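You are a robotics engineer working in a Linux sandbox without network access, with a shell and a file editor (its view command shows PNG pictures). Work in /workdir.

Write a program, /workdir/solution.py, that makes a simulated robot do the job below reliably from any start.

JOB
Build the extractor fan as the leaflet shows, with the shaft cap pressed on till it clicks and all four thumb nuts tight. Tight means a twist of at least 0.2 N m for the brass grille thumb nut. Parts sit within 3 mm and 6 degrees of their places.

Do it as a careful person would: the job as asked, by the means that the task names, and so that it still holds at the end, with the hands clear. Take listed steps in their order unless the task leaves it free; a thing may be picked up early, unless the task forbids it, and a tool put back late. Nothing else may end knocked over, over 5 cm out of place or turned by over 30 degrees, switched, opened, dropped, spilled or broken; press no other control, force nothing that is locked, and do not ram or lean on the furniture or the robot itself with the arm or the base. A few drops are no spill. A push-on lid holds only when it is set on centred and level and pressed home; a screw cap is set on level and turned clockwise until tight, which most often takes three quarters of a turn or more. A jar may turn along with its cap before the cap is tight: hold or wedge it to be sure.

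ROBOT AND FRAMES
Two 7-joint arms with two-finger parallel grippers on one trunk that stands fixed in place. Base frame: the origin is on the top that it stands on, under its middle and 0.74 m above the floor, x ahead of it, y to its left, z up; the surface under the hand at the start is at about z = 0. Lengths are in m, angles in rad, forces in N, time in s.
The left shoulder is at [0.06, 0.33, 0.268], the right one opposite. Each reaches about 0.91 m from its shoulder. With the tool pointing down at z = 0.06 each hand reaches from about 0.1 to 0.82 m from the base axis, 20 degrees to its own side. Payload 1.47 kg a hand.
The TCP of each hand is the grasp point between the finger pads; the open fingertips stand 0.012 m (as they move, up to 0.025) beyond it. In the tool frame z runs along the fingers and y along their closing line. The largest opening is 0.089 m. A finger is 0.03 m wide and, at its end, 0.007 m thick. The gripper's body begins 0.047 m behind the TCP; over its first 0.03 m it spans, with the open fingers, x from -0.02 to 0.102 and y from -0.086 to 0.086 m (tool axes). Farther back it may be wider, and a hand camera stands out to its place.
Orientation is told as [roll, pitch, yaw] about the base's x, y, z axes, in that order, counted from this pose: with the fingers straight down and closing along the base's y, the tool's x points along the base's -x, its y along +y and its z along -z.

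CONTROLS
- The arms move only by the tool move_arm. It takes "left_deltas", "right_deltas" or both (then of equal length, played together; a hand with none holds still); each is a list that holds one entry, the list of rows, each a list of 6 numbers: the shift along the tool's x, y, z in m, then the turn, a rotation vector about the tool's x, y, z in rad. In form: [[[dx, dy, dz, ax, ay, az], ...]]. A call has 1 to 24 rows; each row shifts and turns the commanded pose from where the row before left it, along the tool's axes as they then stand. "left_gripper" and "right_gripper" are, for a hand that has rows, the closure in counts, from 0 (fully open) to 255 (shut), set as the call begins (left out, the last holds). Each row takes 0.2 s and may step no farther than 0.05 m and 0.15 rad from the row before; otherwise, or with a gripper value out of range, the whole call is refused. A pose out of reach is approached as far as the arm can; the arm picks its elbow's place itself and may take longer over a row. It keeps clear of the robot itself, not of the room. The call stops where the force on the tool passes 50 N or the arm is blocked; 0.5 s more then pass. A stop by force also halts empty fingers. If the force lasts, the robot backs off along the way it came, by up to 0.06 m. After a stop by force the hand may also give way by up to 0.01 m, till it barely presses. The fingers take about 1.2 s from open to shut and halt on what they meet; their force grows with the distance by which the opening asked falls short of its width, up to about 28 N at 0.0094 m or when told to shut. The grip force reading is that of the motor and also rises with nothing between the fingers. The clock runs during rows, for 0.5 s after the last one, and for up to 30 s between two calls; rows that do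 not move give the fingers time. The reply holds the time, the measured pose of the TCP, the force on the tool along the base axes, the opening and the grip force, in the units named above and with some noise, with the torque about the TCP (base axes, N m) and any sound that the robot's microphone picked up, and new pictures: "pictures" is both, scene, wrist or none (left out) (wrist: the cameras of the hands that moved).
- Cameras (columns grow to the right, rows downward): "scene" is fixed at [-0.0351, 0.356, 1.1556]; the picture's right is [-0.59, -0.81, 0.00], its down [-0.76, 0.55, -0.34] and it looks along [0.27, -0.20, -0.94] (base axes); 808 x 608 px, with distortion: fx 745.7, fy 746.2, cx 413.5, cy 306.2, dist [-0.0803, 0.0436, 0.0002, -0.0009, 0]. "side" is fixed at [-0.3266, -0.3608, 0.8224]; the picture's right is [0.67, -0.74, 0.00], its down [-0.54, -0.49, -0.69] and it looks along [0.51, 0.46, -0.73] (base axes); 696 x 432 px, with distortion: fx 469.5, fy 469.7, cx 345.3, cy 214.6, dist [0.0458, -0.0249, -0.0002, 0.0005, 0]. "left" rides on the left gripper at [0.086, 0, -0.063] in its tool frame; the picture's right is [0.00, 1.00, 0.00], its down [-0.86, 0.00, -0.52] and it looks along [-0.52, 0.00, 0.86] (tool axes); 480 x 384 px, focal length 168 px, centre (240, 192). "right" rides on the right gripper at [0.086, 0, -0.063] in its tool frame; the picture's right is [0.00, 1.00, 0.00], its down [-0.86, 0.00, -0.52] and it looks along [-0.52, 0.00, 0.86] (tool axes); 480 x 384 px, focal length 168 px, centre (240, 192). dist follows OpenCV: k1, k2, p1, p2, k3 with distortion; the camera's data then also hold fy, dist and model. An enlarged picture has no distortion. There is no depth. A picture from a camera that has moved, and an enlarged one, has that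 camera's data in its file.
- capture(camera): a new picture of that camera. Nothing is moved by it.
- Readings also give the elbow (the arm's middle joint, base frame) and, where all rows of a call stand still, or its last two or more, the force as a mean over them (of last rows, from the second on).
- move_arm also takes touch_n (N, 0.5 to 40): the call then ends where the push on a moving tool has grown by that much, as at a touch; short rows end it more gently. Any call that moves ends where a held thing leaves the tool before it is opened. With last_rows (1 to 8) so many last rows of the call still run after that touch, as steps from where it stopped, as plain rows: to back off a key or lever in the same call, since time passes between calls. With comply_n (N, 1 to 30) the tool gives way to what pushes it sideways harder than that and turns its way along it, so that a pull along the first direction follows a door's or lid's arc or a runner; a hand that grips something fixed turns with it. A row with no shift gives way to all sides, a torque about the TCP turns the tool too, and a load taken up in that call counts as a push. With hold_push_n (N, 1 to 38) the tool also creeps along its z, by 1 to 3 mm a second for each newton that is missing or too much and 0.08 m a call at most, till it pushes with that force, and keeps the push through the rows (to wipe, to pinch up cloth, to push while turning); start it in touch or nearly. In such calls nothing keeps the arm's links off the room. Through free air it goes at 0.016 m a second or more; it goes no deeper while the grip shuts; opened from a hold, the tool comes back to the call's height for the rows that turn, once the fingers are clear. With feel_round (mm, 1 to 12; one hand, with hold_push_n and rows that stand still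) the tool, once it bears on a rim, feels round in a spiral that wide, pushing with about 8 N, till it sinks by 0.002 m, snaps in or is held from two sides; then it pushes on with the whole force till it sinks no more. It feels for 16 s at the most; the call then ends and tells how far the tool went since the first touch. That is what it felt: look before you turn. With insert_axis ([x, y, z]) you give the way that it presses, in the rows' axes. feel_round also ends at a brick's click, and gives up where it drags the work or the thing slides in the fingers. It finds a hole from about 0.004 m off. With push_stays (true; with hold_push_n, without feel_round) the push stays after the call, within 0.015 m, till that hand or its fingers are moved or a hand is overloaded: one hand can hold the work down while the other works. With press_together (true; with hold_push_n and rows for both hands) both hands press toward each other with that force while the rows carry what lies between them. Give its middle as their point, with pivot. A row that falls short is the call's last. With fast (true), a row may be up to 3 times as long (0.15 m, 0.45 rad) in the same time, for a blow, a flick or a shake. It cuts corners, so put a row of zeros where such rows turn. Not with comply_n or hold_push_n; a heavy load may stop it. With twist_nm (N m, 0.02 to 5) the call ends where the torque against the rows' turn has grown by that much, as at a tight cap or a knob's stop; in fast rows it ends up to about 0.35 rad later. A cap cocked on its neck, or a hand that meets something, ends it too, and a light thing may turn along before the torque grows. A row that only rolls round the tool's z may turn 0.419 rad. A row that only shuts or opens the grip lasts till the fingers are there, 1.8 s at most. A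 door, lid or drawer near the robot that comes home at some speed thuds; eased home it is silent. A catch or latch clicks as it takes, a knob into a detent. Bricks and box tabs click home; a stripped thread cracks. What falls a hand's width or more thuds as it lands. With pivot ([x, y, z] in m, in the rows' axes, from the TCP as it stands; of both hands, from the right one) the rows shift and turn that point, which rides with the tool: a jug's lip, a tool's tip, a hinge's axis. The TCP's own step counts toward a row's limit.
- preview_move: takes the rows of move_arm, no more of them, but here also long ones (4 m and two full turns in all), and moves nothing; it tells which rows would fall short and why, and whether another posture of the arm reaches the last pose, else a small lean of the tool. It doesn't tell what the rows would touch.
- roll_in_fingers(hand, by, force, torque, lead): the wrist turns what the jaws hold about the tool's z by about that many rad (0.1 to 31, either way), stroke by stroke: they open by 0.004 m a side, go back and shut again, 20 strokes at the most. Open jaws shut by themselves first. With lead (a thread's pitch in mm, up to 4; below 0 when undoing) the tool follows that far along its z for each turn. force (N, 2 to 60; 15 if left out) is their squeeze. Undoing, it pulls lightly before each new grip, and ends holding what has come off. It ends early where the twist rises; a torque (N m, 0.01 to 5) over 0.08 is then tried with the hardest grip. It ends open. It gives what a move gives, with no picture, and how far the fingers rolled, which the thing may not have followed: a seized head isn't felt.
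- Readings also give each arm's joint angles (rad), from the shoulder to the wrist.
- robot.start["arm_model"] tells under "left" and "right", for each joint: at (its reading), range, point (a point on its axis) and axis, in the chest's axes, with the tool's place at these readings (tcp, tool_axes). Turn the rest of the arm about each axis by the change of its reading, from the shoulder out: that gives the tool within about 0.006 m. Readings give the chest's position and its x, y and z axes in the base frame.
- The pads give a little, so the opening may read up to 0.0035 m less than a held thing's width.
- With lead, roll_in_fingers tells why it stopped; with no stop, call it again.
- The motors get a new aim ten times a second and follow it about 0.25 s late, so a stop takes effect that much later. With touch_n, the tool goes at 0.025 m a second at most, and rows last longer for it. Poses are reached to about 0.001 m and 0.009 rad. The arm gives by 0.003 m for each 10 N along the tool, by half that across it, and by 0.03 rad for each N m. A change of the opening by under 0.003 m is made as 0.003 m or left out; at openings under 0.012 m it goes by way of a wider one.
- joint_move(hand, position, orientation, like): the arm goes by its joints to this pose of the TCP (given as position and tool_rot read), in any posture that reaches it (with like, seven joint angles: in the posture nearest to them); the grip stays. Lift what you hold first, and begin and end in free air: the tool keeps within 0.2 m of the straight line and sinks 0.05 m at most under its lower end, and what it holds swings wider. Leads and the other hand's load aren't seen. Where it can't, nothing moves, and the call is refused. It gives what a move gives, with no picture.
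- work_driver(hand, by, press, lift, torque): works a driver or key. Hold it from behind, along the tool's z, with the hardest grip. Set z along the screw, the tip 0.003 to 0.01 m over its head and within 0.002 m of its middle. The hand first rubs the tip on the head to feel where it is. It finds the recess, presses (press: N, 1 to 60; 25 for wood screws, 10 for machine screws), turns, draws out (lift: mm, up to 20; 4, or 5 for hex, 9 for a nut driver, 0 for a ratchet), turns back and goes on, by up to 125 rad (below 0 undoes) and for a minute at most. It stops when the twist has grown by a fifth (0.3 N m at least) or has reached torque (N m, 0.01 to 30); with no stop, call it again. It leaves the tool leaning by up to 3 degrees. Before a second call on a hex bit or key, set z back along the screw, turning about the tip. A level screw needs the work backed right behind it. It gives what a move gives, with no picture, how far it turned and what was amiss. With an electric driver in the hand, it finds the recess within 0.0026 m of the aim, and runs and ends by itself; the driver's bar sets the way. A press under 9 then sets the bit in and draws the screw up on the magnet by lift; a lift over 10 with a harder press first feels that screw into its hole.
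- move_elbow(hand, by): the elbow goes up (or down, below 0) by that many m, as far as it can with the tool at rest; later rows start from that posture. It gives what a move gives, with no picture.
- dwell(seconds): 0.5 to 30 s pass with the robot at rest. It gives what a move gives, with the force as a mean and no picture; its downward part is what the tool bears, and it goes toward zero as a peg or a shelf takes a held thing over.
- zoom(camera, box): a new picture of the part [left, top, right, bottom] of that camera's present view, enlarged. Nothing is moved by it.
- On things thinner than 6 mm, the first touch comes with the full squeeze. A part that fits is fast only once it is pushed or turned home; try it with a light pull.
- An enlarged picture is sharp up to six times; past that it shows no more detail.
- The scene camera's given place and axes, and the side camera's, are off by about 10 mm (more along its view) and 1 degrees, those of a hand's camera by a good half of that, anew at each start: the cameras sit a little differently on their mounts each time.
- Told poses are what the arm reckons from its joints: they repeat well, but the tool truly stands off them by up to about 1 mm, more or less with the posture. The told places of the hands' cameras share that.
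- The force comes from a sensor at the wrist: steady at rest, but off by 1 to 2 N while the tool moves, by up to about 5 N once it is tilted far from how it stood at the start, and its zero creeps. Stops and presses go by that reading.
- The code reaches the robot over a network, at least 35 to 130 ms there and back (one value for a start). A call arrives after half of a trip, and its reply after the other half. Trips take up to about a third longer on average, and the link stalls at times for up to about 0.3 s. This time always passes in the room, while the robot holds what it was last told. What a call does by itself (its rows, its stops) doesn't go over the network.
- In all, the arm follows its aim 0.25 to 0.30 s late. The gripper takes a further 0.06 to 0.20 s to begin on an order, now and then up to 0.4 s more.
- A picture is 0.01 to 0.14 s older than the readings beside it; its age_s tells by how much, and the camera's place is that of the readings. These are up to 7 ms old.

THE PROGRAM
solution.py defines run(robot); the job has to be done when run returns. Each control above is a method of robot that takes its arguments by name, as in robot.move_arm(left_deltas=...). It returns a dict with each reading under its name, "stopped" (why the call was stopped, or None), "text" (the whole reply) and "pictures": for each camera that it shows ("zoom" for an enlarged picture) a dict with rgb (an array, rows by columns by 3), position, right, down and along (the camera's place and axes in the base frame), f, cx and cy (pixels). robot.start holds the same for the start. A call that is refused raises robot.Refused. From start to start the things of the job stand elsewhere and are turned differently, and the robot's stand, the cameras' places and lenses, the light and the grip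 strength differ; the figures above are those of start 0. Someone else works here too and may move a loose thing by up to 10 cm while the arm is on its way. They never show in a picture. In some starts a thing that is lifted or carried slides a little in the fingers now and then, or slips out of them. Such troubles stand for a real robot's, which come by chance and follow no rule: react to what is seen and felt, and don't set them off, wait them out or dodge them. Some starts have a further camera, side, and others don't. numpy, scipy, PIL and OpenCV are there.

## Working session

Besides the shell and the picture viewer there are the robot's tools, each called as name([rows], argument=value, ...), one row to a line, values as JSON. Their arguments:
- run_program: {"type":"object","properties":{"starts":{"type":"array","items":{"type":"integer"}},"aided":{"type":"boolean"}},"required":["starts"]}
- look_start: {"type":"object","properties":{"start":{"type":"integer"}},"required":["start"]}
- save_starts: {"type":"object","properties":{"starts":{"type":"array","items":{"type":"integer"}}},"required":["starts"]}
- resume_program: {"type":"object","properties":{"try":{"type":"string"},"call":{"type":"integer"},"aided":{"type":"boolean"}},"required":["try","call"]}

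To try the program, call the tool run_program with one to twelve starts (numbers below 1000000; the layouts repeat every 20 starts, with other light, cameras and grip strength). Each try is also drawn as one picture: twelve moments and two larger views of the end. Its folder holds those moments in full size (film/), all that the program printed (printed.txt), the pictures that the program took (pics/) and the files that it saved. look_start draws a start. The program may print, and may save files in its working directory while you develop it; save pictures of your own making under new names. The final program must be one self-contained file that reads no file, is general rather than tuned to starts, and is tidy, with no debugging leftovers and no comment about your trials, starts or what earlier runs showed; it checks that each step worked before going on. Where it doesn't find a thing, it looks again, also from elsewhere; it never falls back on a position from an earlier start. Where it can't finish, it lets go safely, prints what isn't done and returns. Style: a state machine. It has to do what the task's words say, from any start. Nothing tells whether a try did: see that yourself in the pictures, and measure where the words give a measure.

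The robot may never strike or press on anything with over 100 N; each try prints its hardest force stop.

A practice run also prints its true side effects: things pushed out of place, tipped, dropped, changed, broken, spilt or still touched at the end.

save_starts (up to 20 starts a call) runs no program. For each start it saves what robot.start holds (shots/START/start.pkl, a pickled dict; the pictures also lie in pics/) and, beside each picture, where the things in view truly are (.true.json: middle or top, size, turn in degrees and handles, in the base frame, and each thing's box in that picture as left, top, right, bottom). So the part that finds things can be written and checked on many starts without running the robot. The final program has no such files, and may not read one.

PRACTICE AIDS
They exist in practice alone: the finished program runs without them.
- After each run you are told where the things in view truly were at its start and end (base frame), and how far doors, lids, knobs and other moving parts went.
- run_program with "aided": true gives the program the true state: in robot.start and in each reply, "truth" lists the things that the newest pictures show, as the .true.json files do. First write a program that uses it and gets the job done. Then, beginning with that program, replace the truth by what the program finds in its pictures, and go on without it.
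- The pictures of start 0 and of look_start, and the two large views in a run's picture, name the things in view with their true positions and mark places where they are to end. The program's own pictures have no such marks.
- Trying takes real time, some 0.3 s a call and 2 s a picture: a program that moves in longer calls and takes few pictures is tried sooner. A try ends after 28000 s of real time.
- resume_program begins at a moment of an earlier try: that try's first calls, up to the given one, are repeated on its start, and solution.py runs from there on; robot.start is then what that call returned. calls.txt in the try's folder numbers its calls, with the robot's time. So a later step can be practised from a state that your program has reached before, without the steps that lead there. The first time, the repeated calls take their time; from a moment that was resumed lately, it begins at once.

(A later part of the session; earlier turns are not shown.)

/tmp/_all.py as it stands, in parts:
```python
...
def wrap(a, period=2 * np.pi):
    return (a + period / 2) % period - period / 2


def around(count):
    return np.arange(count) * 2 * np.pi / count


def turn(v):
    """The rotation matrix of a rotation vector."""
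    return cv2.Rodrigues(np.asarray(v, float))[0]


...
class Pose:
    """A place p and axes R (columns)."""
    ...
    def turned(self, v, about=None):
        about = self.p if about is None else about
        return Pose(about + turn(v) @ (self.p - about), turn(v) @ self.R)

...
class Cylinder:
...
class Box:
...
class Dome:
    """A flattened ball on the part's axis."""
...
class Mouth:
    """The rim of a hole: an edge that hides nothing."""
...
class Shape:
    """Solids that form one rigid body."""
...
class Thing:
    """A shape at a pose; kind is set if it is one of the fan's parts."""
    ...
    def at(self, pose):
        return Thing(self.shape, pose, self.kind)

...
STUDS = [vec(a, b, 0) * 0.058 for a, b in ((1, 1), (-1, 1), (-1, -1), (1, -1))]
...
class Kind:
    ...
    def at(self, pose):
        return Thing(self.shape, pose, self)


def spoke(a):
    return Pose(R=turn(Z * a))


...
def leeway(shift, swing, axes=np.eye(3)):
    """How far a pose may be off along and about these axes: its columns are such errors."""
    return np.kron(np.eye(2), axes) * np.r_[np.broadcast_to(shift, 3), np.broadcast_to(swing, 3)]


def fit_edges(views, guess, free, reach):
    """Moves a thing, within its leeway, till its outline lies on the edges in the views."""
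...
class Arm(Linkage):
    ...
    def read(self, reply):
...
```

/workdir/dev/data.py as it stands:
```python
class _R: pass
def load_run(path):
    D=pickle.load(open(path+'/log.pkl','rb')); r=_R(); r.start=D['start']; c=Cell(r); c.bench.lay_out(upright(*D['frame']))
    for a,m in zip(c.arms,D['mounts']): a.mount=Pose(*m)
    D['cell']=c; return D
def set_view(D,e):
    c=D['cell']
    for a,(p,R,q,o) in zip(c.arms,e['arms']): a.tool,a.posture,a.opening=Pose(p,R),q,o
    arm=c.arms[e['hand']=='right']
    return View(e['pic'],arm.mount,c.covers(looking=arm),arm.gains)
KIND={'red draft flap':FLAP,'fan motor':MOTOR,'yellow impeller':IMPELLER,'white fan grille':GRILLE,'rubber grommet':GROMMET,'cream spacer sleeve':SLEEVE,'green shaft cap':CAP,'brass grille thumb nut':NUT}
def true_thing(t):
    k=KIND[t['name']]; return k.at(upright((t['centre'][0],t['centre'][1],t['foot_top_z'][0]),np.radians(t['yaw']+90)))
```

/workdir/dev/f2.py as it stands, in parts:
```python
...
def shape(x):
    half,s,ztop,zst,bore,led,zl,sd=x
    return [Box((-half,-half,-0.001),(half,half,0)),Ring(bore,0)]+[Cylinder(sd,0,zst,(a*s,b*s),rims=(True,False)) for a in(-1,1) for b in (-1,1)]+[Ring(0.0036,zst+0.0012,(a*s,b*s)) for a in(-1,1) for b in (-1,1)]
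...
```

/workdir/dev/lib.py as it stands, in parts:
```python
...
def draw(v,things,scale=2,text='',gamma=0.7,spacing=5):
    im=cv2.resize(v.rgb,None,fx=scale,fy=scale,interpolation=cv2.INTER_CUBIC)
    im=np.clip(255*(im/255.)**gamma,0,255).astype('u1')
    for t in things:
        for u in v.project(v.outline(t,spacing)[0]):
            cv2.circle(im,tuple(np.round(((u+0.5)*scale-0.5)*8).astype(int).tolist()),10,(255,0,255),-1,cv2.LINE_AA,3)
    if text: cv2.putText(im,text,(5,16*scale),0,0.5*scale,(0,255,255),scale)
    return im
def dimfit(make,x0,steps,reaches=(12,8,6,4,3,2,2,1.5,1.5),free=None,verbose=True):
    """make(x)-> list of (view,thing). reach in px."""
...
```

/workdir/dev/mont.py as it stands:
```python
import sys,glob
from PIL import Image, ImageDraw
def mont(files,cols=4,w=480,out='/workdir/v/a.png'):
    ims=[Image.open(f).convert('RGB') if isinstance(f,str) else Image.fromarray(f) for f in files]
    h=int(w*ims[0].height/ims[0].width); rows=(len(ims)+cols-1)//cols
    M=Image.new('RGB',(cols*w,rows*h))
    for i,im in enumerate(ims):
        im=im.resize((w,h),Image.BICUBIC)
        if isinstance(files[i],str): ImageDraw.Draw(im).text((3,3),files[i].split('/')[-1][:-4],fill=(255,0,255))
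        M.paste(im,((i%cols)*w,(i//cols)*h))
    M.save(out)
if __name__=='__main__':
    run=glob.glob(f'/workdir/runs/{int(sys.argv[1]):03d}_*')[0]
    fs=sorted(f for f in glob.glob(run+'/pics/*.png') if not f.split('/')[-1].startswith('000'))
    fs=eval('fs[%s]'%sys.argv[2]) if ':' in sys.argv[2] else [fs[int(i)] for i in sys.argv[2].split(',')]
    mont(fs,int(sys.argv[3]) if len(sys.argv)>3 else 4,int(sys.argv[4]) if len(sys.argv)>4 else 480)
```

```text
truly, at the start (base frame, m): red draft flap middle [0.434, 0.265, 0.02], turned -128.0 degrees; fan motor middle [0.473, 0.441, 0.047], turned 114.0 degrees; yellow impeller middle [0.46, -0.09, 0.022], turned -90.0 degrees; white fan grille middle [0.468, -0.301, 0.019], turned -60.0 degrees; rubber grommet middle [0.335, 0.207, 0.015], turned -177.0 degrees; cream spacer sleeve middle [0.31, 0.29, 0.045], turned -90.0 degrees; rubber grommet middle [0.278, -0.13, 0.015], turned -134.0 degrees; cream spacer sleeve middle [0.24, 0.29, 0.045], turned -90.0 degrees; rubber grommet middle [0.347, -0.077, 0.015], turned -57.0 degrees; cream spacer sleeve middle [0.31, -0.17, 0.045], turned -90.0 degrees; rubber grommet middle [0.213, -0.08, 0.015], turned -123.0 degrees; cream spacer sleeve middle [0.24, -0.17, 0.045], turned -90.0 degrees; green shaft cap middle [0.322, -0.305, 0.017], turned 23.0 degrees; brass grille thumb nut middle [0.227, 0.441, 0.016], turned -140.0 degrees; brass grille thumb nut middle [0.266, 0.336, 0.016], turned 140.0 degrees; brass grille thumb nut middle [0.31, -0.218, 0.016], turned 119.0 degrees
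truly, at the end (base frame, m): red draft flap middle [0.434, 0.265, 0.02], turned -128.0 degrees; fan motor middle [0.473, 0.441, 0.047], turned 114.0 degrees; yellow impeller middle [0.46, -0.09, 0.022], turned -90.0 degrees; white fan grille middle [0.468, -0.301, 0.019], turned -60.0 degrees; rubber grommet middle [0.335, 0.207, 0.015], turned -177.0 degrees; cream spacer sleeve middle [0.31, 0.29, 0.045], turned -90.0 degrees; rubber grommet middle [0.278, -0.13, 0.015], turned -134.0 degrees; cream spacer sleeve middle [0.24, 0.29, 0.045], turned -90.0 degrees; rubber grommet middle [0.347, -0.077, 0.015], turned -57.0 degrees; cream spacer sleeve middle [0.31, -0.17, 0.045], turned -90.0 degrees; rubber grommet middle [0.213, -0.08, 0.015], turned -123.0 degrees; cream spacer sleeve middle [0.24, -0.17, 0.045], turned -90.0 degrees; green shaft cap middle [0.322, -0.305, 0.017], turned 23.0 degrees; brass grille thumb nut middle [0.227, 0.441, 0.016], turned -140.0 degrees; brass grille thumb nut middle [0.266, 0.336, 0.016], turned 140.0 degrees; brass grille thumb nut middle [0.31, -0.218, 0.016], turned 119.0 degrees
frame [0.31911896 0.07287406 0.009     ]
left 4 0.3049538789538086 [ 0.00141208 -0.00650954  0.01280147] [0.00752194 0.01014203 0.00514536] [0.32973618 0.06063552 0.009     ] 0.003185131617121084 47.827478647232056
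right 6 0.25342562728779505 [ 0.00335972  0.00286849 -0.00268921] [-0.00123114 -0.00861769 -0.00551688] [0.32919273 0.06046916 0.009     ] -0.0007828117967945137 98.00386095046997
survey 0.08 -0.3 ('right', array([ 0.4086, -0.2385,  0.2498]), array([ 0.274, -0.382, -0.016,  2.354, -0.005,  1.171, -2.882])) 101.67197704315186
survey -0.15 -0.25 ('right', array([ 0.1793, -0.1894,  0.25  ]), array([ 0.888, -1.107, -0.014,  2.756, -0.01 ,  1.496, -2.262])) 105.1697461605072
survey 0.05 0 ('right', array([0.3792, 0.0595, 0.2497]), array([ 8.940e-01,  9.900e-02, -1.000e-02,  1.861e+00,  2.000e-03,
        1.183e+00, -2.260e+00])) 109.50942587852478
survey -0.15 0.1 ('right', array([0.1799, 0.1599, 0.2499]), array([ 1.269,  0.103,  0.065,  1.855, -0.007,  1.185, -1.808])) 117.0181097984314
survey 0.08 0.3 ('left', array([0.4088, 0.3611, 0.2501]), array([-0.08 , -0.421, -0.005,  2.384, -0.007,  1.178,  0.443])) 128.27359771728516
survey -0.1 0.35 ('left', array([0.23  , 0.4103, 0.2506]), array([-4.330e-01, -1.093e+00, -2.000e-03,  2.749e+00, -7.000e-03,
        1.485e+00,  9.300e-02])) 133.54212379455566
done 238.09887671470642

start 31: the program ran to its end; ended at 145 s after 102 calls; force stops 0; side effects: none; picture: runs/014_start31/film.png
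truly, at the start (base frame, m): red draft flap middle [0.405, 0.17, 0.02], turned -90.0 degrees; fan motor middle [0.446, 0.318, 0.047], turned 180.0 degrees; yellow impeller middle [0.41, -0.14, 0.022], turned -90.0 degrees; white fan grille middle [0.42, -0.346, 0.019], turned 105.0 degrees; rubber grommet middle [0.334, 0.158, 0.015], turned -164.0 degrees; cream spacer sleeve middle [0.26, 0.24, 0.045], turned -90.0 degrees; rubber grommet middle [0.055, 0.16, 0.006], turned -172.0 degrees; cream spacer sleeve middle [0.19, 0.24, 0.045], turned -90.0 degrees; rubber grommet middle [0.304, -0.201, 0.015], turned 123.0 degrees; cream spacer sleeve middle [0.26, -0.22, 0.045], turned -90.0 degrees; rubber grommet middle [0.232, -0.125, 0.015], turned -47.0 degrees; cream spacer sleeve middle [0.19, -0.22, 0.045], turned -90.0 degrees; green shaft cap middle [0.267, -0.393, 0.008], turned 173.0 degrees; brass grille thumb nut middle [0.196, 0.408, 0.011], turned 62.0 degrees; brass grille thumb nut middle [0.101, 0.239, 0.007], turned 93.0 degrees; brass grille thumb nut middle [0.255, -0.338, 0.016], turned -10.0 degrees
truly, at the end (base frame, m): red draft flap middle [0.405, 0.17, 0.02], turned -90.0 degrees; fan motor middle [0.446, 0.318, 0.047], turned 180.0 degrees; yellow impeller middle [0.41, -0.14, 0.022], turned -90.0 degrees; white fan grille middle [0.42, -0.346, 0.019], turned 105.0 degrees; rubber grommet middle [0.334, 0.158, 0.015], turned -164.0 degrees; cream spacer sleeve middle [0.26, 0.24, 0.045], turned -90.0 degrees; rubber grommet middle [0.055, 0.16, 0.006], turned -172.0 degrees; cream spacer sleeve middle [0.19, 0.24, 0.045], turned -89.0 degrees; rubber grommet middle [0.304, -0.201, 0.015], turned 123.0 degrees; cream spacer sleeve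 middle [0.26, -0.22, 0.045], turned -90.0 degrees; rubber grommet middle [0.232, -0.125, 0.015], turned -47.0 degrees; cream spacer sleeve middle [0.19, -0.22, 0.045], turned -90.0 degrees; green shaft cap middle [0.267, -0.393, 0.008], turned 173.0 degrees; brass grille thumb nut middle [0.196, 0.408, 0.011], turned 62.0 degrees; brass grille thumb nut middle [0.101, 0.239, 0.007], turned 93.0 degrees; brass grille thumb nut middle [0.255, -0.338, 0.016], turned -10.0 degrees
frame [0.2905747  0.02157759 0.009     ]
left 6 0.3342077352724212 [ 0.00250414 -0.00023881 -0.00214253] [ 0.00330315 -0.00130391  0.00023211] [0.27940942 0.00991913 0.009     ] 0.001889691428730855 33.36430311203003
right 5 0.27104860747469933 [ 0.00652213  0.00110681 -0.0077927 ] [-0.00644606 -0.00156042 -0.00148949] [0.27908245 0.00954395 0.009     ] -0.0011226494185625493 74.51994919776917
survey 0.08 -0.3 ('right', array([ 0.3586, -0.2912,  0.2495]), array([-0.771, -0.831,  0.693,  2.491,  0.503,  1.377,  2.777])) 86.19997000694275
survey -0.15 -0.25 ('right', array([ 0.2131, -0.1913,  0.23  ]), array([-0.22 , -0.796,  0.707,  2.506,  0.368,  1.705,  2.815])) 89.77919912338257
survey 0.05 0 ('right', array([0.3288, 0.0099, 0.2504]), array([ 0.84 , -0.131,  0.059,  2.119,  0.009,  1.157, -2.768])) 99.80407881736755
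survey -0.15 0.1 ('right', array([0.13  , 0.1091, 0.2502]), array([ 1.356, -0.094,  0.054,  2.08 ,  0.007,  1.157, -2.255])) 108.61003351211548
survey 0.08 0.3 ('left', array([0.3593, 0.3097, 0.25  ]), array([ 0.059, -0.606,  0.007,  2.517,  0.003,  1.234,  0.588])) 122.88934302330017
survey -0.1 0.35 ('left', array([0.1792, 0.3592, 0.2492]), array([-2.430e-01, -1.403e+00, -2.000e-03,  2.826e+00,  0.000e+00,
        1.721e+00,  2.810e-01])) 127.35971283912659
done 307.6866178512573

start 32: the program ran to its end; ended at 113 s after 103 calls; force stops 0; side effects: none; picture: runs/014_start32/film.png
truly, at the start (base frame, m): red draft flap middle [0.455, 0.32, 0.02], turned -90.0 degrees; fan motor middle [0.521, 0.504, 0.047], turned -2.0 degrees; yellow impeller middle [0.46, 0.01, 0.022], turned -90.0 degrees; white fan grille middle [0.459, -0.164, 0.019], turned -72.0 degrees; rubber grommet middle [0.374, 0.324, 0.015], turned -94.0 degrees; cream spacer sleeve middle [0.31, 0.39, 0.045], turned -90.0 degrees; rubber grommet middle [0.226, 0.291, 0.015], turned 125.0 degrees; cream spacer sleeve middle [0.24, 0.39, 0.045], turned -90.0 degrees; rubber grommet middle [0.323, -0.027, 0.015], turned -13.0 degrees; cream spacer sleeve middle [0.31, -0.07, 0.045], turned -90.0 degrees; rubber grommet middle [0.101, 0.031, 0.006], turned 91.0 degrees; cream spacer sleeve middle [0.24, -0.07, 0.045], turned -90.0 degrees; green shaft cap middle [0.298, -0.211, 0.017], turned -171.0 degrees; brass grille thumb nut middle [0.06, 0.465, 0.007], turned -12.0 degrees; brass grille thumb nut middle [0.186, 0.511, 0.009], turned -24.0 degrees; brass grille thumb nut middle [0.3, -0.124, 0.016], turned 31.0 degrees
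truly, at the end (base frame, m): red draft flap middle [0.455, 0.32, 0.02], turned -90.0 degrees; fan motor middle [0.521, 0.504, 0.047], turned -2.0 degrees; yellow impeller middle [0.46, 0.01, 0.022], turned -90.0 degrees; white fan grille middle [0.459, -0.164, 0.019], turned -72.0 degrees; rubber grommet middle [0.374, 0.324, 0.015], turned -94.0 degrees; cream spacer sleeve middle [0.31, 0.39, 0.045], turned -90.0 degrees; rubber grommet middle [0.226, 0.291, 0.015], turned 125.0 degrees; cream spacer sleeve middle [0.24, 0.39, 0.045], turned -90.0 degrees; rubber grommet middle [0.323, -0.027, 0.015], turned -13.0 degrees; cream spacer sleeve middle [0.31, -0.07, 0.045], turned -90.0 degrees; rubber grommet middle [0.101, 0.031, 0.006], turned 91.0 degrees; cream spacer sleeve middle [0.24, -0.07, 0.045], turned -90.0 degrees; green shaft cap middle [0.298, -0.211, 0.017], turned -171.0 degrees; brass grille thumb nut middle [0.06, 0.465, 0.007], turned -12.0 degrees; brass grille thumb nut middle [0.186, 0.511, 0.009], turned -24.0 degrees; brass grille thumb nut middle [0.3, -0.124, 0.016], turned 31.0 degrees
frame [0.32367915 0.14752715 0.009     ]
left 5 0.2984227402863972 [-3.80434929e-03 -5.26401996e-05  1.75194695e-02] [ 0.00644237 -0.00326563 -0.00192754] [0.32952704 0.15994947 0.009     ] 0.006131914860148523 36.12118458747864
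right 6 0.2683892157648522 [ 0.00302692  0.00013024 -0.00557671] [ 0.00049147 -0.00520671 -0.0028117 ] [0.32942094 0.16004291 0.009     ] -0.0025047103488260447 82.40710306167603
survey 0.08 -0.3 ('right', array([ 0.4087, -0.1399,  0.25  ]), array([ 5.060e-01, -2.570e-01, -7.000e-03,  2.244e+00, -2.000e-03,
        1.152e+00,  1.548e+00])) 87.50781512260437
survey -0.15 -0.25 ('right', array([ 0.1796, -0.0896,  0.2501]), array([ 0.127, -1.03 ,  0.691,  2.553,  0.581,  1.506,  1.532])) 92.89755368232727
survey 0.05 0 ('left', array([0.3792, 0.159 , 0.2493]), array([ 0.454, -0.375,  0.031,  2.349,  0.016,  1.171,  2.574])) 100.15983366966248
survey -0.15 0.1 ('left', array([0.1798, 0.2603, 0.25  ]), array([ 5.320e-01, -1.333e+00, -2.000e-03,  2.812e+00, -3.000e-03,
        1.658e+00,  5.310e-01])) 105.2901201248169
survey 0.08 0.3 ('left', array([0.4101, 0.4604, 0.25  ]), array([-0.339, -0.335, -0.017,  2.314, -0.003,  1.164, -0.351])) 109.62925243377686
survey -0.1 0.35 ('left', array([0.2305, 0.5103, 0.25  ]), array([-0.782, -0.826, -0.028,  2.642, -0.017,  1.321, -0.794])) 113.44682574272156
done 235.15532183647156

start 33: the program ran to its end; ended at 107 s after 96 calls; force stops 0; side effects: none; picture: runs/014_start33/film.png
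truly, at the start (base frame, m): red draft flap middle [0.405, 0.17, 0.02], turned -90.0 degrees; fan motor middle [0.439, 0.336, 0.047], turned 102.0 degrees; yellow impeller middle [0.41, -0.14, 0.022], turned -90.0 degrees; white fan grille middle [0.38, -0.29, 0.019], turned -90.0 degrees; rubber grommet middle [0.286, 0.209, 0.015], turned -25.0 degrees; cream spacer sleeve middle [0.26, 0.24, 0.045], turned -90.0 degrees; rubber grommet middle [0.196, 0.178, 0.015], turned 11.0 degrees; cream spacer sleeve middle [0.19, 0.24, 0.045], turned -90.0 degrees; rubber grommet middle [0.425, -0.057, 0.015], turned -145.0 degrees; cream spacer sleeve middle [0.26, -0.22, 0.045], turned -90.0 degrees; rubber grommet middle [0.251, -0.19, 0.015], turned -10.0 degrees; cream spacer sleeve middle [0.19, -0.22, 0.045], turned -90.0 degrees; green shaft cap middle [0.251, -0.335, 0.017], turned -2.0 degrees; brass grille thumb nut middle [0.205, 0.371, 0.016], turned -11.0 degrees; brass grille thumb nut middle [0.224, 0.298, 0.016], turned 35.0 degrees; brass grille thumb nut middle [0.23, -0.299, 0.016], turned -5.0 degrees
truly, at the end (base frame, m): red draft flap middle [0.405, 0.17, 0.02], turned -90.0 degrees; fan motor middle [0.439, 0.336, 0.047], turned 102.0 degrees; yellow impeller middle [0.41, -0.14, 0.022], turned -90.0 degrees; white fan grille middle [0.38, -0.29, 0.019], turned -90.0 degrees; rubber grommet middle [0.286, 0.209, 0.015], turned -25.0 degrees; cream spacer sleeve middle [0.26, 0.24, 0.045], turned -90.0 degrees; rubber grommet middle [0.196, 0.178, 0.015], turned 11.0 degrees; cream spacer sleeve middle [0.19, 0.24, 0.045], turned -90.0 degrees; rubber grommet middle [0.425, -0.057, 0.015], turned -145.0 degrees; cream spacer sleeve middle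 [0.26, -0.22, 0.045], turned -90.0 degrees; rubber grommet middle [0.251, -0.19, 0.015], turned -10.0 degrees; cream spacer sleeve middle [0.19, -0.22, 0.045], turned -90.0 degrees; green shaft cap middle [0.251, -0.335, 0.017], turned -2.0 degrees; brass grille thumb nut middle [0.205, 0.371, 0.016], turned -11.0 degrees; brass grille thumb nut middle [0.224, 0.298, 0.016], turned 35.0 degrees; brass grille thumb nut middle [0.23, -0.299, 0.016], turned -5.0 degrees
frame [ 0.27476085 -0.00626155  0.009     ]
left 5 0.4078085369631811 [-4.79738192e-05  6.40470372e-05 -1.21741679e-03] [-0.00156458  0.00383426  0.00281797] [0.28135468 0.00975356 0.009     ] 0.0015179606208868268 29.33460235595703
right 5 0.27639761914231287 [ 0.00821978 -0.00068929 -0.01368227] [ 0.00968349 -0.00155197 -0.00122298] [0.2807002  0.00988691 0.009     ] 0.0018484447450805017 66.3000054359436
survey 0.08 -0.3 ('right', array([ 0.3614, -0.2904,  0.2497]), array([-0.759, -0.81 ,  0.688,  2.484,  0.492,  1.365,  2.791])) 75.81122136116028
survey -0.15 -0.25 ('right', array([ 0.2153, -0.1917,  0.2298]), array([-0.218, -0.785,  0.707,  2.503,  0.363,  1.698,  2.815])) 81.47107791900635
survey 0.05 0 ('right', array([0.3305, 0.0102, 0.25  ]), array([ 0.77 , -0.131,  0.122,  2.119,  0.017,  1.152, -2.782])) 91.99493312835693
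survey -0.15 0.1 ('right', array([0.1312, 0.1098, 0.2495]), array([ 1.358, -0.094,  0.051,  2.082,  0.005,  1.154, -2.258])) 99.0272912979126
survey 0.08 0.3 ('left', array([0.3605, 0.3096, 0.2505]), array([ 0.054, -0.604,  0.01 ,  2.517,  0.007,  1.232,  0.586])) 108.95157432556152
survey -0.1 0.35 ('left', array([0.1801, 0.3596, 0.2499]), array([-2.430e-01, -1.401e+00, -2.000e-03,  2.824e+00,  2.000e-03,
        1.717e+00,  2.830e-01])) 112.70253157615662
done 231.46777844429016

start 36: the program ran to its end; ended at 101 s after 101 calls; force stops 0; side effects: none; picture: runs/014_start36/film.png
truly, at the start (base frame, m): red draft flap middle [0.455, 0.32, 0.02], turned -90.0 degrees; fan motor middle [0.534, 0.495, 0.045], turned 131.0 degrees; yellow impeller middle [0.46, 0.01, 0.022], turned -90.0 degrees; white fan grille middle [0.427, -0.176, 0.019], turned -93.0 degrees; rubber grommet middle [0.382, 0.331, 0.015], turned -67.0 degrees; cream spacer sleeve middle [0.31, 0.39, 0.045], turned -90.0 degrees; rubber grommet middle [0.172, 0.04, 0.006], turned 156.0 degrees; cream spacer sleeve middle [0.24, 0.39, 0.045], turned -90.0 degrees; rubber grommet middle [0.315, -0.039, 0.015], turned 71.0 degrees; cream spacer sleeve middle [0.31, -0.07, 0.045], turned -90.0 degrees; rubber grommet middle [0.287, -0.007, 0.015], turned 11.0 degrees; cream spacer sleeve middle [0.24, -0.07, 0.045], turned -90.0 degrees; green shaft cap middle [0.224, -0.318, 0.008], turned -98.0 degrees; brass grille thumb nut middle [0.311, 0.439, 0.016], turned 105.0 degrees; brass grille thumb nut middle [0.224, 0.548, 0.016], turned 26.0 degrees; brass grille thumb nut middle [0.301, -0.197, 0.016], turned 138.0 degrees
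truly, at the end (base frame, m): red draft flap middle [0.455, 0.32, 0.02], turned -90.0 degrees; fan motor middle [0.534, 0.495, 0.045], turned 131.0 degrees; yellow impeller middle [0.46, 0.01, 0.022], turned -90.0 degrees; white fan grille middle [0.427, -0.176, 0.019], turned -93.0 degrees; rubber grommet middle [0.382, 0.331, 0.015], turned -67.0 degrees; cream spacer sleeve middle [0.31, 0.39, 0.045], turned -90.0 degrees; rubber grommet middle [0.172, 0.04, 0.006], turned 156.0 degrees; cream spacer sleeve middle [0.24, 0.39, 0.045], turned -90.0 degrees; rubber grommet middle [0.315, -0.039, 0.015], turned 71.0 degrees; cream spacer sleeve middle [0.31, -0.07, 0.045], turned -90.0 degrees; rubber grommet middle [0.287, -0.007, 0.015], turned 11.0 degrees; cream spacer sleeve middle [0.24, -0.07, 0.045], turned -90.0 degrees; green shaft cap middle [0.224, -0.318, 0.008], turned -98.0 degrees; brass grille thumb nut middle [0.311, 0.439, 0.016], turned 105.0 degrees; brass grille thumb nut middle [0.224, 0.548, 0.016], turned 26.0 degrees; brass grille thumb nut middle [0.301, -0.197, 0.016], turned 138.0 degrees
frame [0.31990552 0.16266946 0.009     ]
left 6 0.3666552378502525 [ 0.00687736  0.00548899 -0.00166788] [-0.01044558  0.00641834  0.00484498] [0.32950631 0.16018309 0.009     ] 0.005433075604219129 31.827508449554443
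right 6 0.4255303458637526 [-0.00600778 -0.002661    0.00155757] [0.00817331 0.00599427 0.00609446] [0.32942655 0.16084724 0.009     ] 0.0029016003007470426 81.39231300354004
survey 0.08 -0.3 ('right', array([ 0.4102, -0.1377,  0.2497]), array([ 0.503, -0.246,  0.   ,  2.236,  0.   ,  1.154,  1.546])) 88.35552144050598
survey -0.15 -0.25 ('right', array([ 0.1802, -0.0896,  0.2495]), array([ 0.127, -1.026,  0.695,  2.553,  0.579,  1.506,  1.538])) 96.26580929756165
survey 0.05 0 ('left', array([0.3787, 0.1606, 0.2501]), array([ 0.445, -0.38 ,  0.04 ,  2.353,  0.014,  1.171,  2.567])) 105.92496943473816
survey -0.15 0.1 ('left', array([0.1792, 0.2605, 0.2501]), array([ 5.290e-01, -1.330e+00, -7.000e-03,  2.810e+00, -2.000e-03,
        1.662e+00,  5.250e-01])) 114.02414560317993
survey 0.08 0.3 ('left', array([0.4083, 0.4616, 0.2499]), array([-0.375, -0.342,  0.012,  2.321,  0.003,  1.161, -0.365])) 119.00464129447937
survey -0.1 0.35 ('left', array([0.2281, 0.5103, 0.25  ]), array([-0.845, -0.833,  0.019,  2.648,  0.014,  1.323, -0.836])) 121.7634117603302
done 225.10898613929749

start 37: the program ran to its end; ended at 113 s after 101 calls; force stops 0; side effects: none; picture: runs/014_start37/film.png
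truly, at the start (base frame, m): red draft flap middle [0.405, 0.32, 0.02], turned -90.0 degrees; fan motor middle [0.378, 0.569, 0.043], turned 155.0 degrees; yellow impeller middle [0.41, 0.01, 0.022], turned -90.0 degrees; white fan grille middle [0.424, -0.145, 0.019], turned 175.0 degrees; rubber grommet middle [0.429, 0.095, 0.015], turned 159.0 degrees; cream spacer sleeve middle [0.26, 0.39, 0.045], turned -90.0 degrees; rubber grommet middle [0.167, 0.315, 0.015], turned -20.0 degrees; cream spacer sleeve middle [0.19, 0.39, 0.045], turned -90.0 degrees; rubber grommet middle [0.301, 0.341, 0.015], turned -166.0 degrees; cream spacer sleeve middle [0.26, -0.07, 0.045], turned -90.0 degrees; rubber grommet middle [0.097, 0.016, 0.006], turned 138.0 degrees; cream spacer sleeve middle [0.19, -0.07, 0.045], turned -90.0 degrees; green shaft cap middle [0.238, -0.131, 0.017], turned 2.0 degrees; brass grille thumb nut middle [0.198, 0.534, 0.016], turned -153.0 degrees; brass grille thumb nut middle [0.147, 0.407, 0.016], turned -12.0 degrees; brass grille thumb nut middle [0.239, -0.284, 0.007], turned 66.0 degrees
truly, at the end (base frame, m): red draft flap middle [0.405, 0.32, 0.02], turned -90.0 degrees; fan motor middle [0.378, 0.569, 0.043], turned 155.0 degrees; yellow impeller middle [0.41, 0.01, 0.022], turned -90.0 degrees; white fan grille middle [0.424, -0.145, 0.019], turned 175.0 degrees; rubber grommet middle [0.429, 0.095, 0.015], turned 159.0 degrees; cream spacer sleeve middle [0.26, 0.39, 0.045], turned -90.0 degrees; rubber grommet middle [0.167, 0.315, 0.015], turned -20.0 degrees; cream spacer sleeve middle [0.19, 0.39, 0.045], turned -90.0 degrees; rubber grommet middle [0.301, 0.341, 0.015], turned -166.0 degrees; cream spacer sleeve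 middle [0.26, -0.07, 0.045], turned -90.0 degrees; rubber grommet middle [0.097, 0.016, 0.006], turned 138.0 degrees; cream spacer sleeve middle [0.19, -0.07, 0.045], turned -90.0 degrees; green shaft cap middle [0.238, -0.131, 0.017], turned 2.0 degrees; brass grille thumb nut middle [0.198, 0.534, 0.016], turned -153.0 degrees; brass grille thumb nut middle [0.147, 0.407, 0.016], turned -12.0 degrees; brass grille thumb nut middle [0.239, -0.284, 0.007], turned 66.0 degrees
frame [0.26070533 0.13401296 0.009     ]
left 6 0.2761118065265604 [-0.00376206 -0.0013746  -0.00360129] [0.00572539 0.00591446 0.00352617] [0.28035926 0.16058943 0.009     ] -0.0008032722142859994 32.09525227546692
right 6 0.4047985718147799 [-0.00069567 -0.00214059 -0.00729528] [-0.01146387  0.00164303  0.00143522] [0.28055798 0.16003385 0.009     ] 7.463389725714807e-05 77.52034568786621
survey 0.08 -0.3 ('right', array([ 0.3605, -0.1396,  0.2497]), array([ 0.553, -0.401,  0.01 ,  2.372,  0.003,  1.171,  1.607])) 83.1495451927185
survey -0.15 -0.25 ('right', array([ 0.1304, -0.0901,  0.2496]), array([ 0.229, -1.162,  0.695,  2.585,  0.63 ,  1.606,  1.621])) 87.10825872421265
survey 0.05 0 ('left', array([0.3302, 0.1598, 0.2493]), array([ 0.515, -0.534,  0.038,  2.473,  0.024,  1.204,  2.637])) 93.69085144996643
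survey -0.15 0.1 ('left', array([0.1791, 0.1759, 0.2306]), array([ 0.059, -0.853,  0.707,  2.538,  0.3  ,  1.686,  2.552])) 98.31341934204102
survey 0.08 0.3 ('left', array([0.3609, 0.4599, 0.2497]), array([-4.080e-01, -4.990e-01,  2.000e-03,  2.445e+00, -2.000e-03,
        1.199e+00,  1.684e+00])) 103.86861062049866
survey -0.1 0.35 ('left', array([0.1803, 0.5101, 0.2498]), array([-0.974, -0.96 , -0.003,  2.704, -0.005,  1.398,  1.122])) 108.20734667778015
done 239.63757729530334
```

```bash
cd /workdir
cat >> dev/data.py <<'E'
RUNS=sorted(glob.glob('/workdir/runs/01[34]_start*'),key=lambda p:p[-2:])
def all_parts():
    for p in RUNS:
        D=load_run(p)
        for e in D['log']:
            if e['tag']=='part': yield int(p[-2:]),D,e
E
cat > /tmp/m.py <<'E'
exec(open('/workdir/dev/lib.py').read()); exec(open('/workdir/dev/data.py').read())
ims=[];n={}
for s,D,e in all_parts():
    t=e['truth']; k=KIND[t['name']]
    if t['tilt']>2 or s not in (25,28): continue
    v=set_view(D,e)
    if v.camera.p[2]>0.28 or n.get((k,s)): continue
    n[k,s]=1
    best=max((fit_edges([v],true_thing(t).at(true_thing(t).pose.turned(Z*a)),leeway(0.002,(0,0,0.1)),0.003) for a in (np.arange(6)*np.pi/3/k.repeats if k.repeats else [0])),key=lambda f:f.score)
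    ims.append(draw(v,[best.thing],text='%s %.2f yaw %.0f'%(k.name,best.score,np.degrees(best.thing.pose.yaw)-t['yaw']-90)))
mont(ims,4,500)
E
python3 /tmp/m.py
```

```text
(no output)
```

View /workdir/v/a.png

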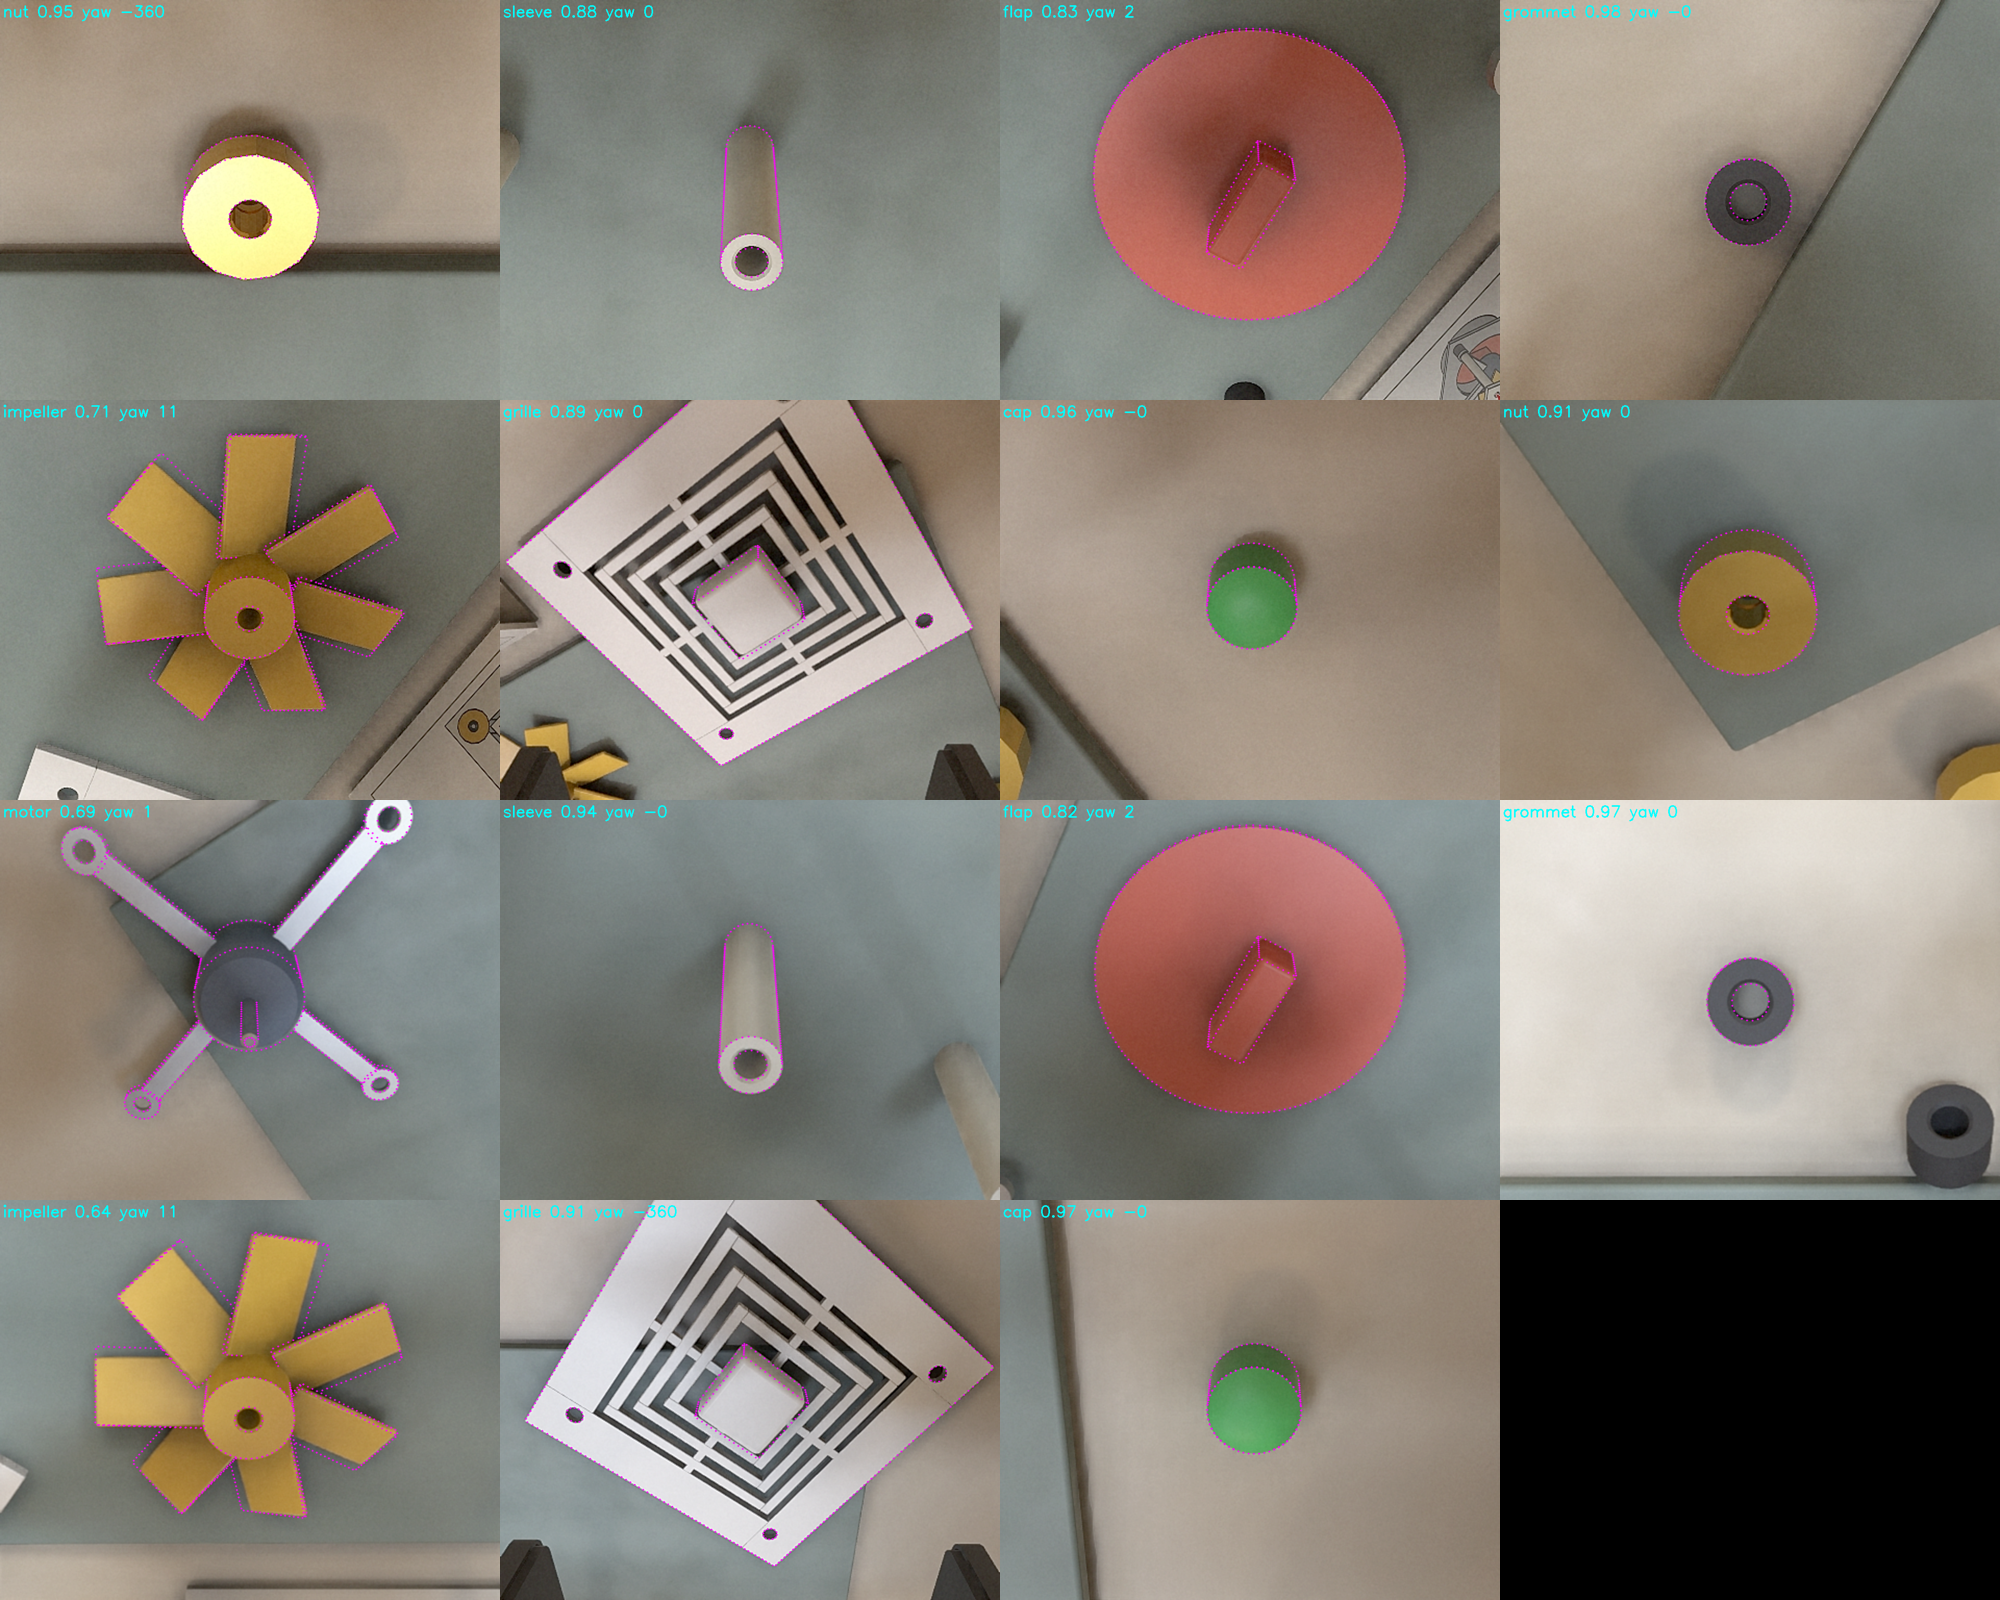

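```bash
cd /workdir && cat > /tmp/m.py <<'E'
exec(open('/workdir/dev/lib.py').read()); exec(open('/workdir/dev/data.py').read())
V={}
for s,D,e in all_parts():
    t=e['truth']; k=KIND[t['name']]
    if t['tilt']>1: continue
    v=set_view(D,e); v.covers=[c for c in v.covers if c.middle[2]>0.05 and c.shape.radius<0.2]
    V.setdefault(k.name,[]).append((v,true_thing(t).pose,s))
def go(name,mk,x0,n=14):
    L=V[name]; L=L[::max(1,len(L)//n)]; x=np.array(x0)/1000
    for it in range(3):
        sh=mk(*x); F=[fit_edges([v],Thing(sh,p),leeway((0.002,0.002,0.0005),(0,0,0.05)),0.003) for v,p,s in L]
        def make(x):
            sh=mk(*x); return [(v,Thing(sh,f.thing.pose)) for (v,_,_),f in zip(L,F)]
        x=dimfit(make,x,[1e-4]*len(x),reaches=(8,5,3,2) if it==0 else (3,2),verbose=False)
    d=np.array([np.r_[f.thing.pose.p-p.p,wrap(f.thing.pose.yaw-p.yaw)] for f,(v,p,s) in zip(F,L)])*1000
    print(name,(x*1000).round(2),np.mean([f.score for f in F]).round(2),'mean',d.mean(0).round(2),'sd',d.std(0).round(2),flush=True)
    return [draw(v,[f.thing]) for (v,_,_),f in list(zip(L,F))[1:4:2]]
def imp(d,h,m,r,w,t,z,pitch):
    return Shape(Cylinder(d,0,h),Mouth(m,h),*[Box((0.011,-w/2,-t/2),(r,w/2,t/2),Pose(Z*z,turn(Z*(a-np.pi/2))@turn(X*pitch*100))) for a in around(7)])
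def mot(d,h,d2,h2,w,z0,z1,de,dm):
    return Shape(Cylinder(d,0,h),Cylinder(d2,h,h2,rims=(False,True)),Cylinder(0.006,h2,0.0738,rims=(False,False)),Mouth(0.0036,0.075),
      *[Box((0.02,-w/2,z0),(0.076,w/2,z1),spoke(a+np.pi/4)) for a in around(4)],*[Cylinder(de,z0,z1,s) for s in STUDS],*[Mouth(dm,z1,s) for s in STUDS])
ims=go('impeller',imp,[26,26,8,47,21,2,7,4.5],8)
ims+=go('motor',mot,[44,37,41,40,10,12,16,17,8.2],8)
ims+=go('flap',lambda d,t,w,l,h:Shape(Cylinder(d,0,t),Box((-w/2,-l/2,t),(w/2,l/2,h))),[98,3,12,33,21])
ims+=go('grille',lambda a,t,m,b,h:Shape(Box((-a/2,-a/2,0),(a/2,a/2,t)),*[Mouth(m,t,s) for s in STUDS],Box((-b/2,-b/2,t),(b/2,b/2,h))),[150,4,7.5,33,20])
go('nut',lambda d,z,h,m:Shape(Cylinder(0.014,0,z),Cylinder(d,z,h),Mouth(m,h)),[25.7,4,14,8],25)
go('grommet',lambda d,h,m:Shape(Cylinder(d,0,h),Mouth(m,h)),[16,12,7],25)
go('sleeve',lambda d,h,m:Shape(Cylinder(d,0,h),Mouth(m,h)),[13,72,7],25)
go('cap',lambda d,h,m:Shape(Cylinder(d,0,h),Dome(d,h,m)),[18,12,3],25)
mont(ims,4,500)
E
python3 /tmp/m.py
```

```text
impeller [26.05 26.39  7.79 47.03 20.65 -0.08  6.94  3.87] 0.94 mean [-0.34  0.06 -0.08  3.64] sd [0.46 0.56 0.05 2.16]
motor [43.97 36.62 38.01 42.11  9.58 15.83 15.95 17.2   8.71] 0.87 mean [-0.01  0.06  0.24  2.61] sd [0.66 0.36 0.07 6.38]
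flap [98.16  2.82 11.32 33.23 20.02] 0.92 mean [0.1  0.   0.25 4.92] sd [0.66 0.62 0.14 5.78]
grille [150.07   4.27   7.53  33.5   18.36] 0.93 mean [ 0.01  0.05  0.77 -0.32] sd [0.61 0.63 0.17 5.09]
nut [25.4   3.87 13.87  7.93] 0.93 mean [-0.05  0.1  -0.11  0.01] sd [0.77 0.54 0.18 0.05]
grommet [16.03 11.93  6.95] 0.95 mean [0.05 0.01 0.01 0.01] sd [0.77 0.59 0.15 0.02]
sleeve [13.1  72.03  6.94] 0.91 mean [-0.06 -0.03 -0.01 -0.01] sd [0.74 0.56 0.12 0.02]
cap [18.01 12.    1.3 ] 0.95 mean [-0.07 -0.   -0.01  0.01] sd [0.72 0.64 0.17 0.02]
```

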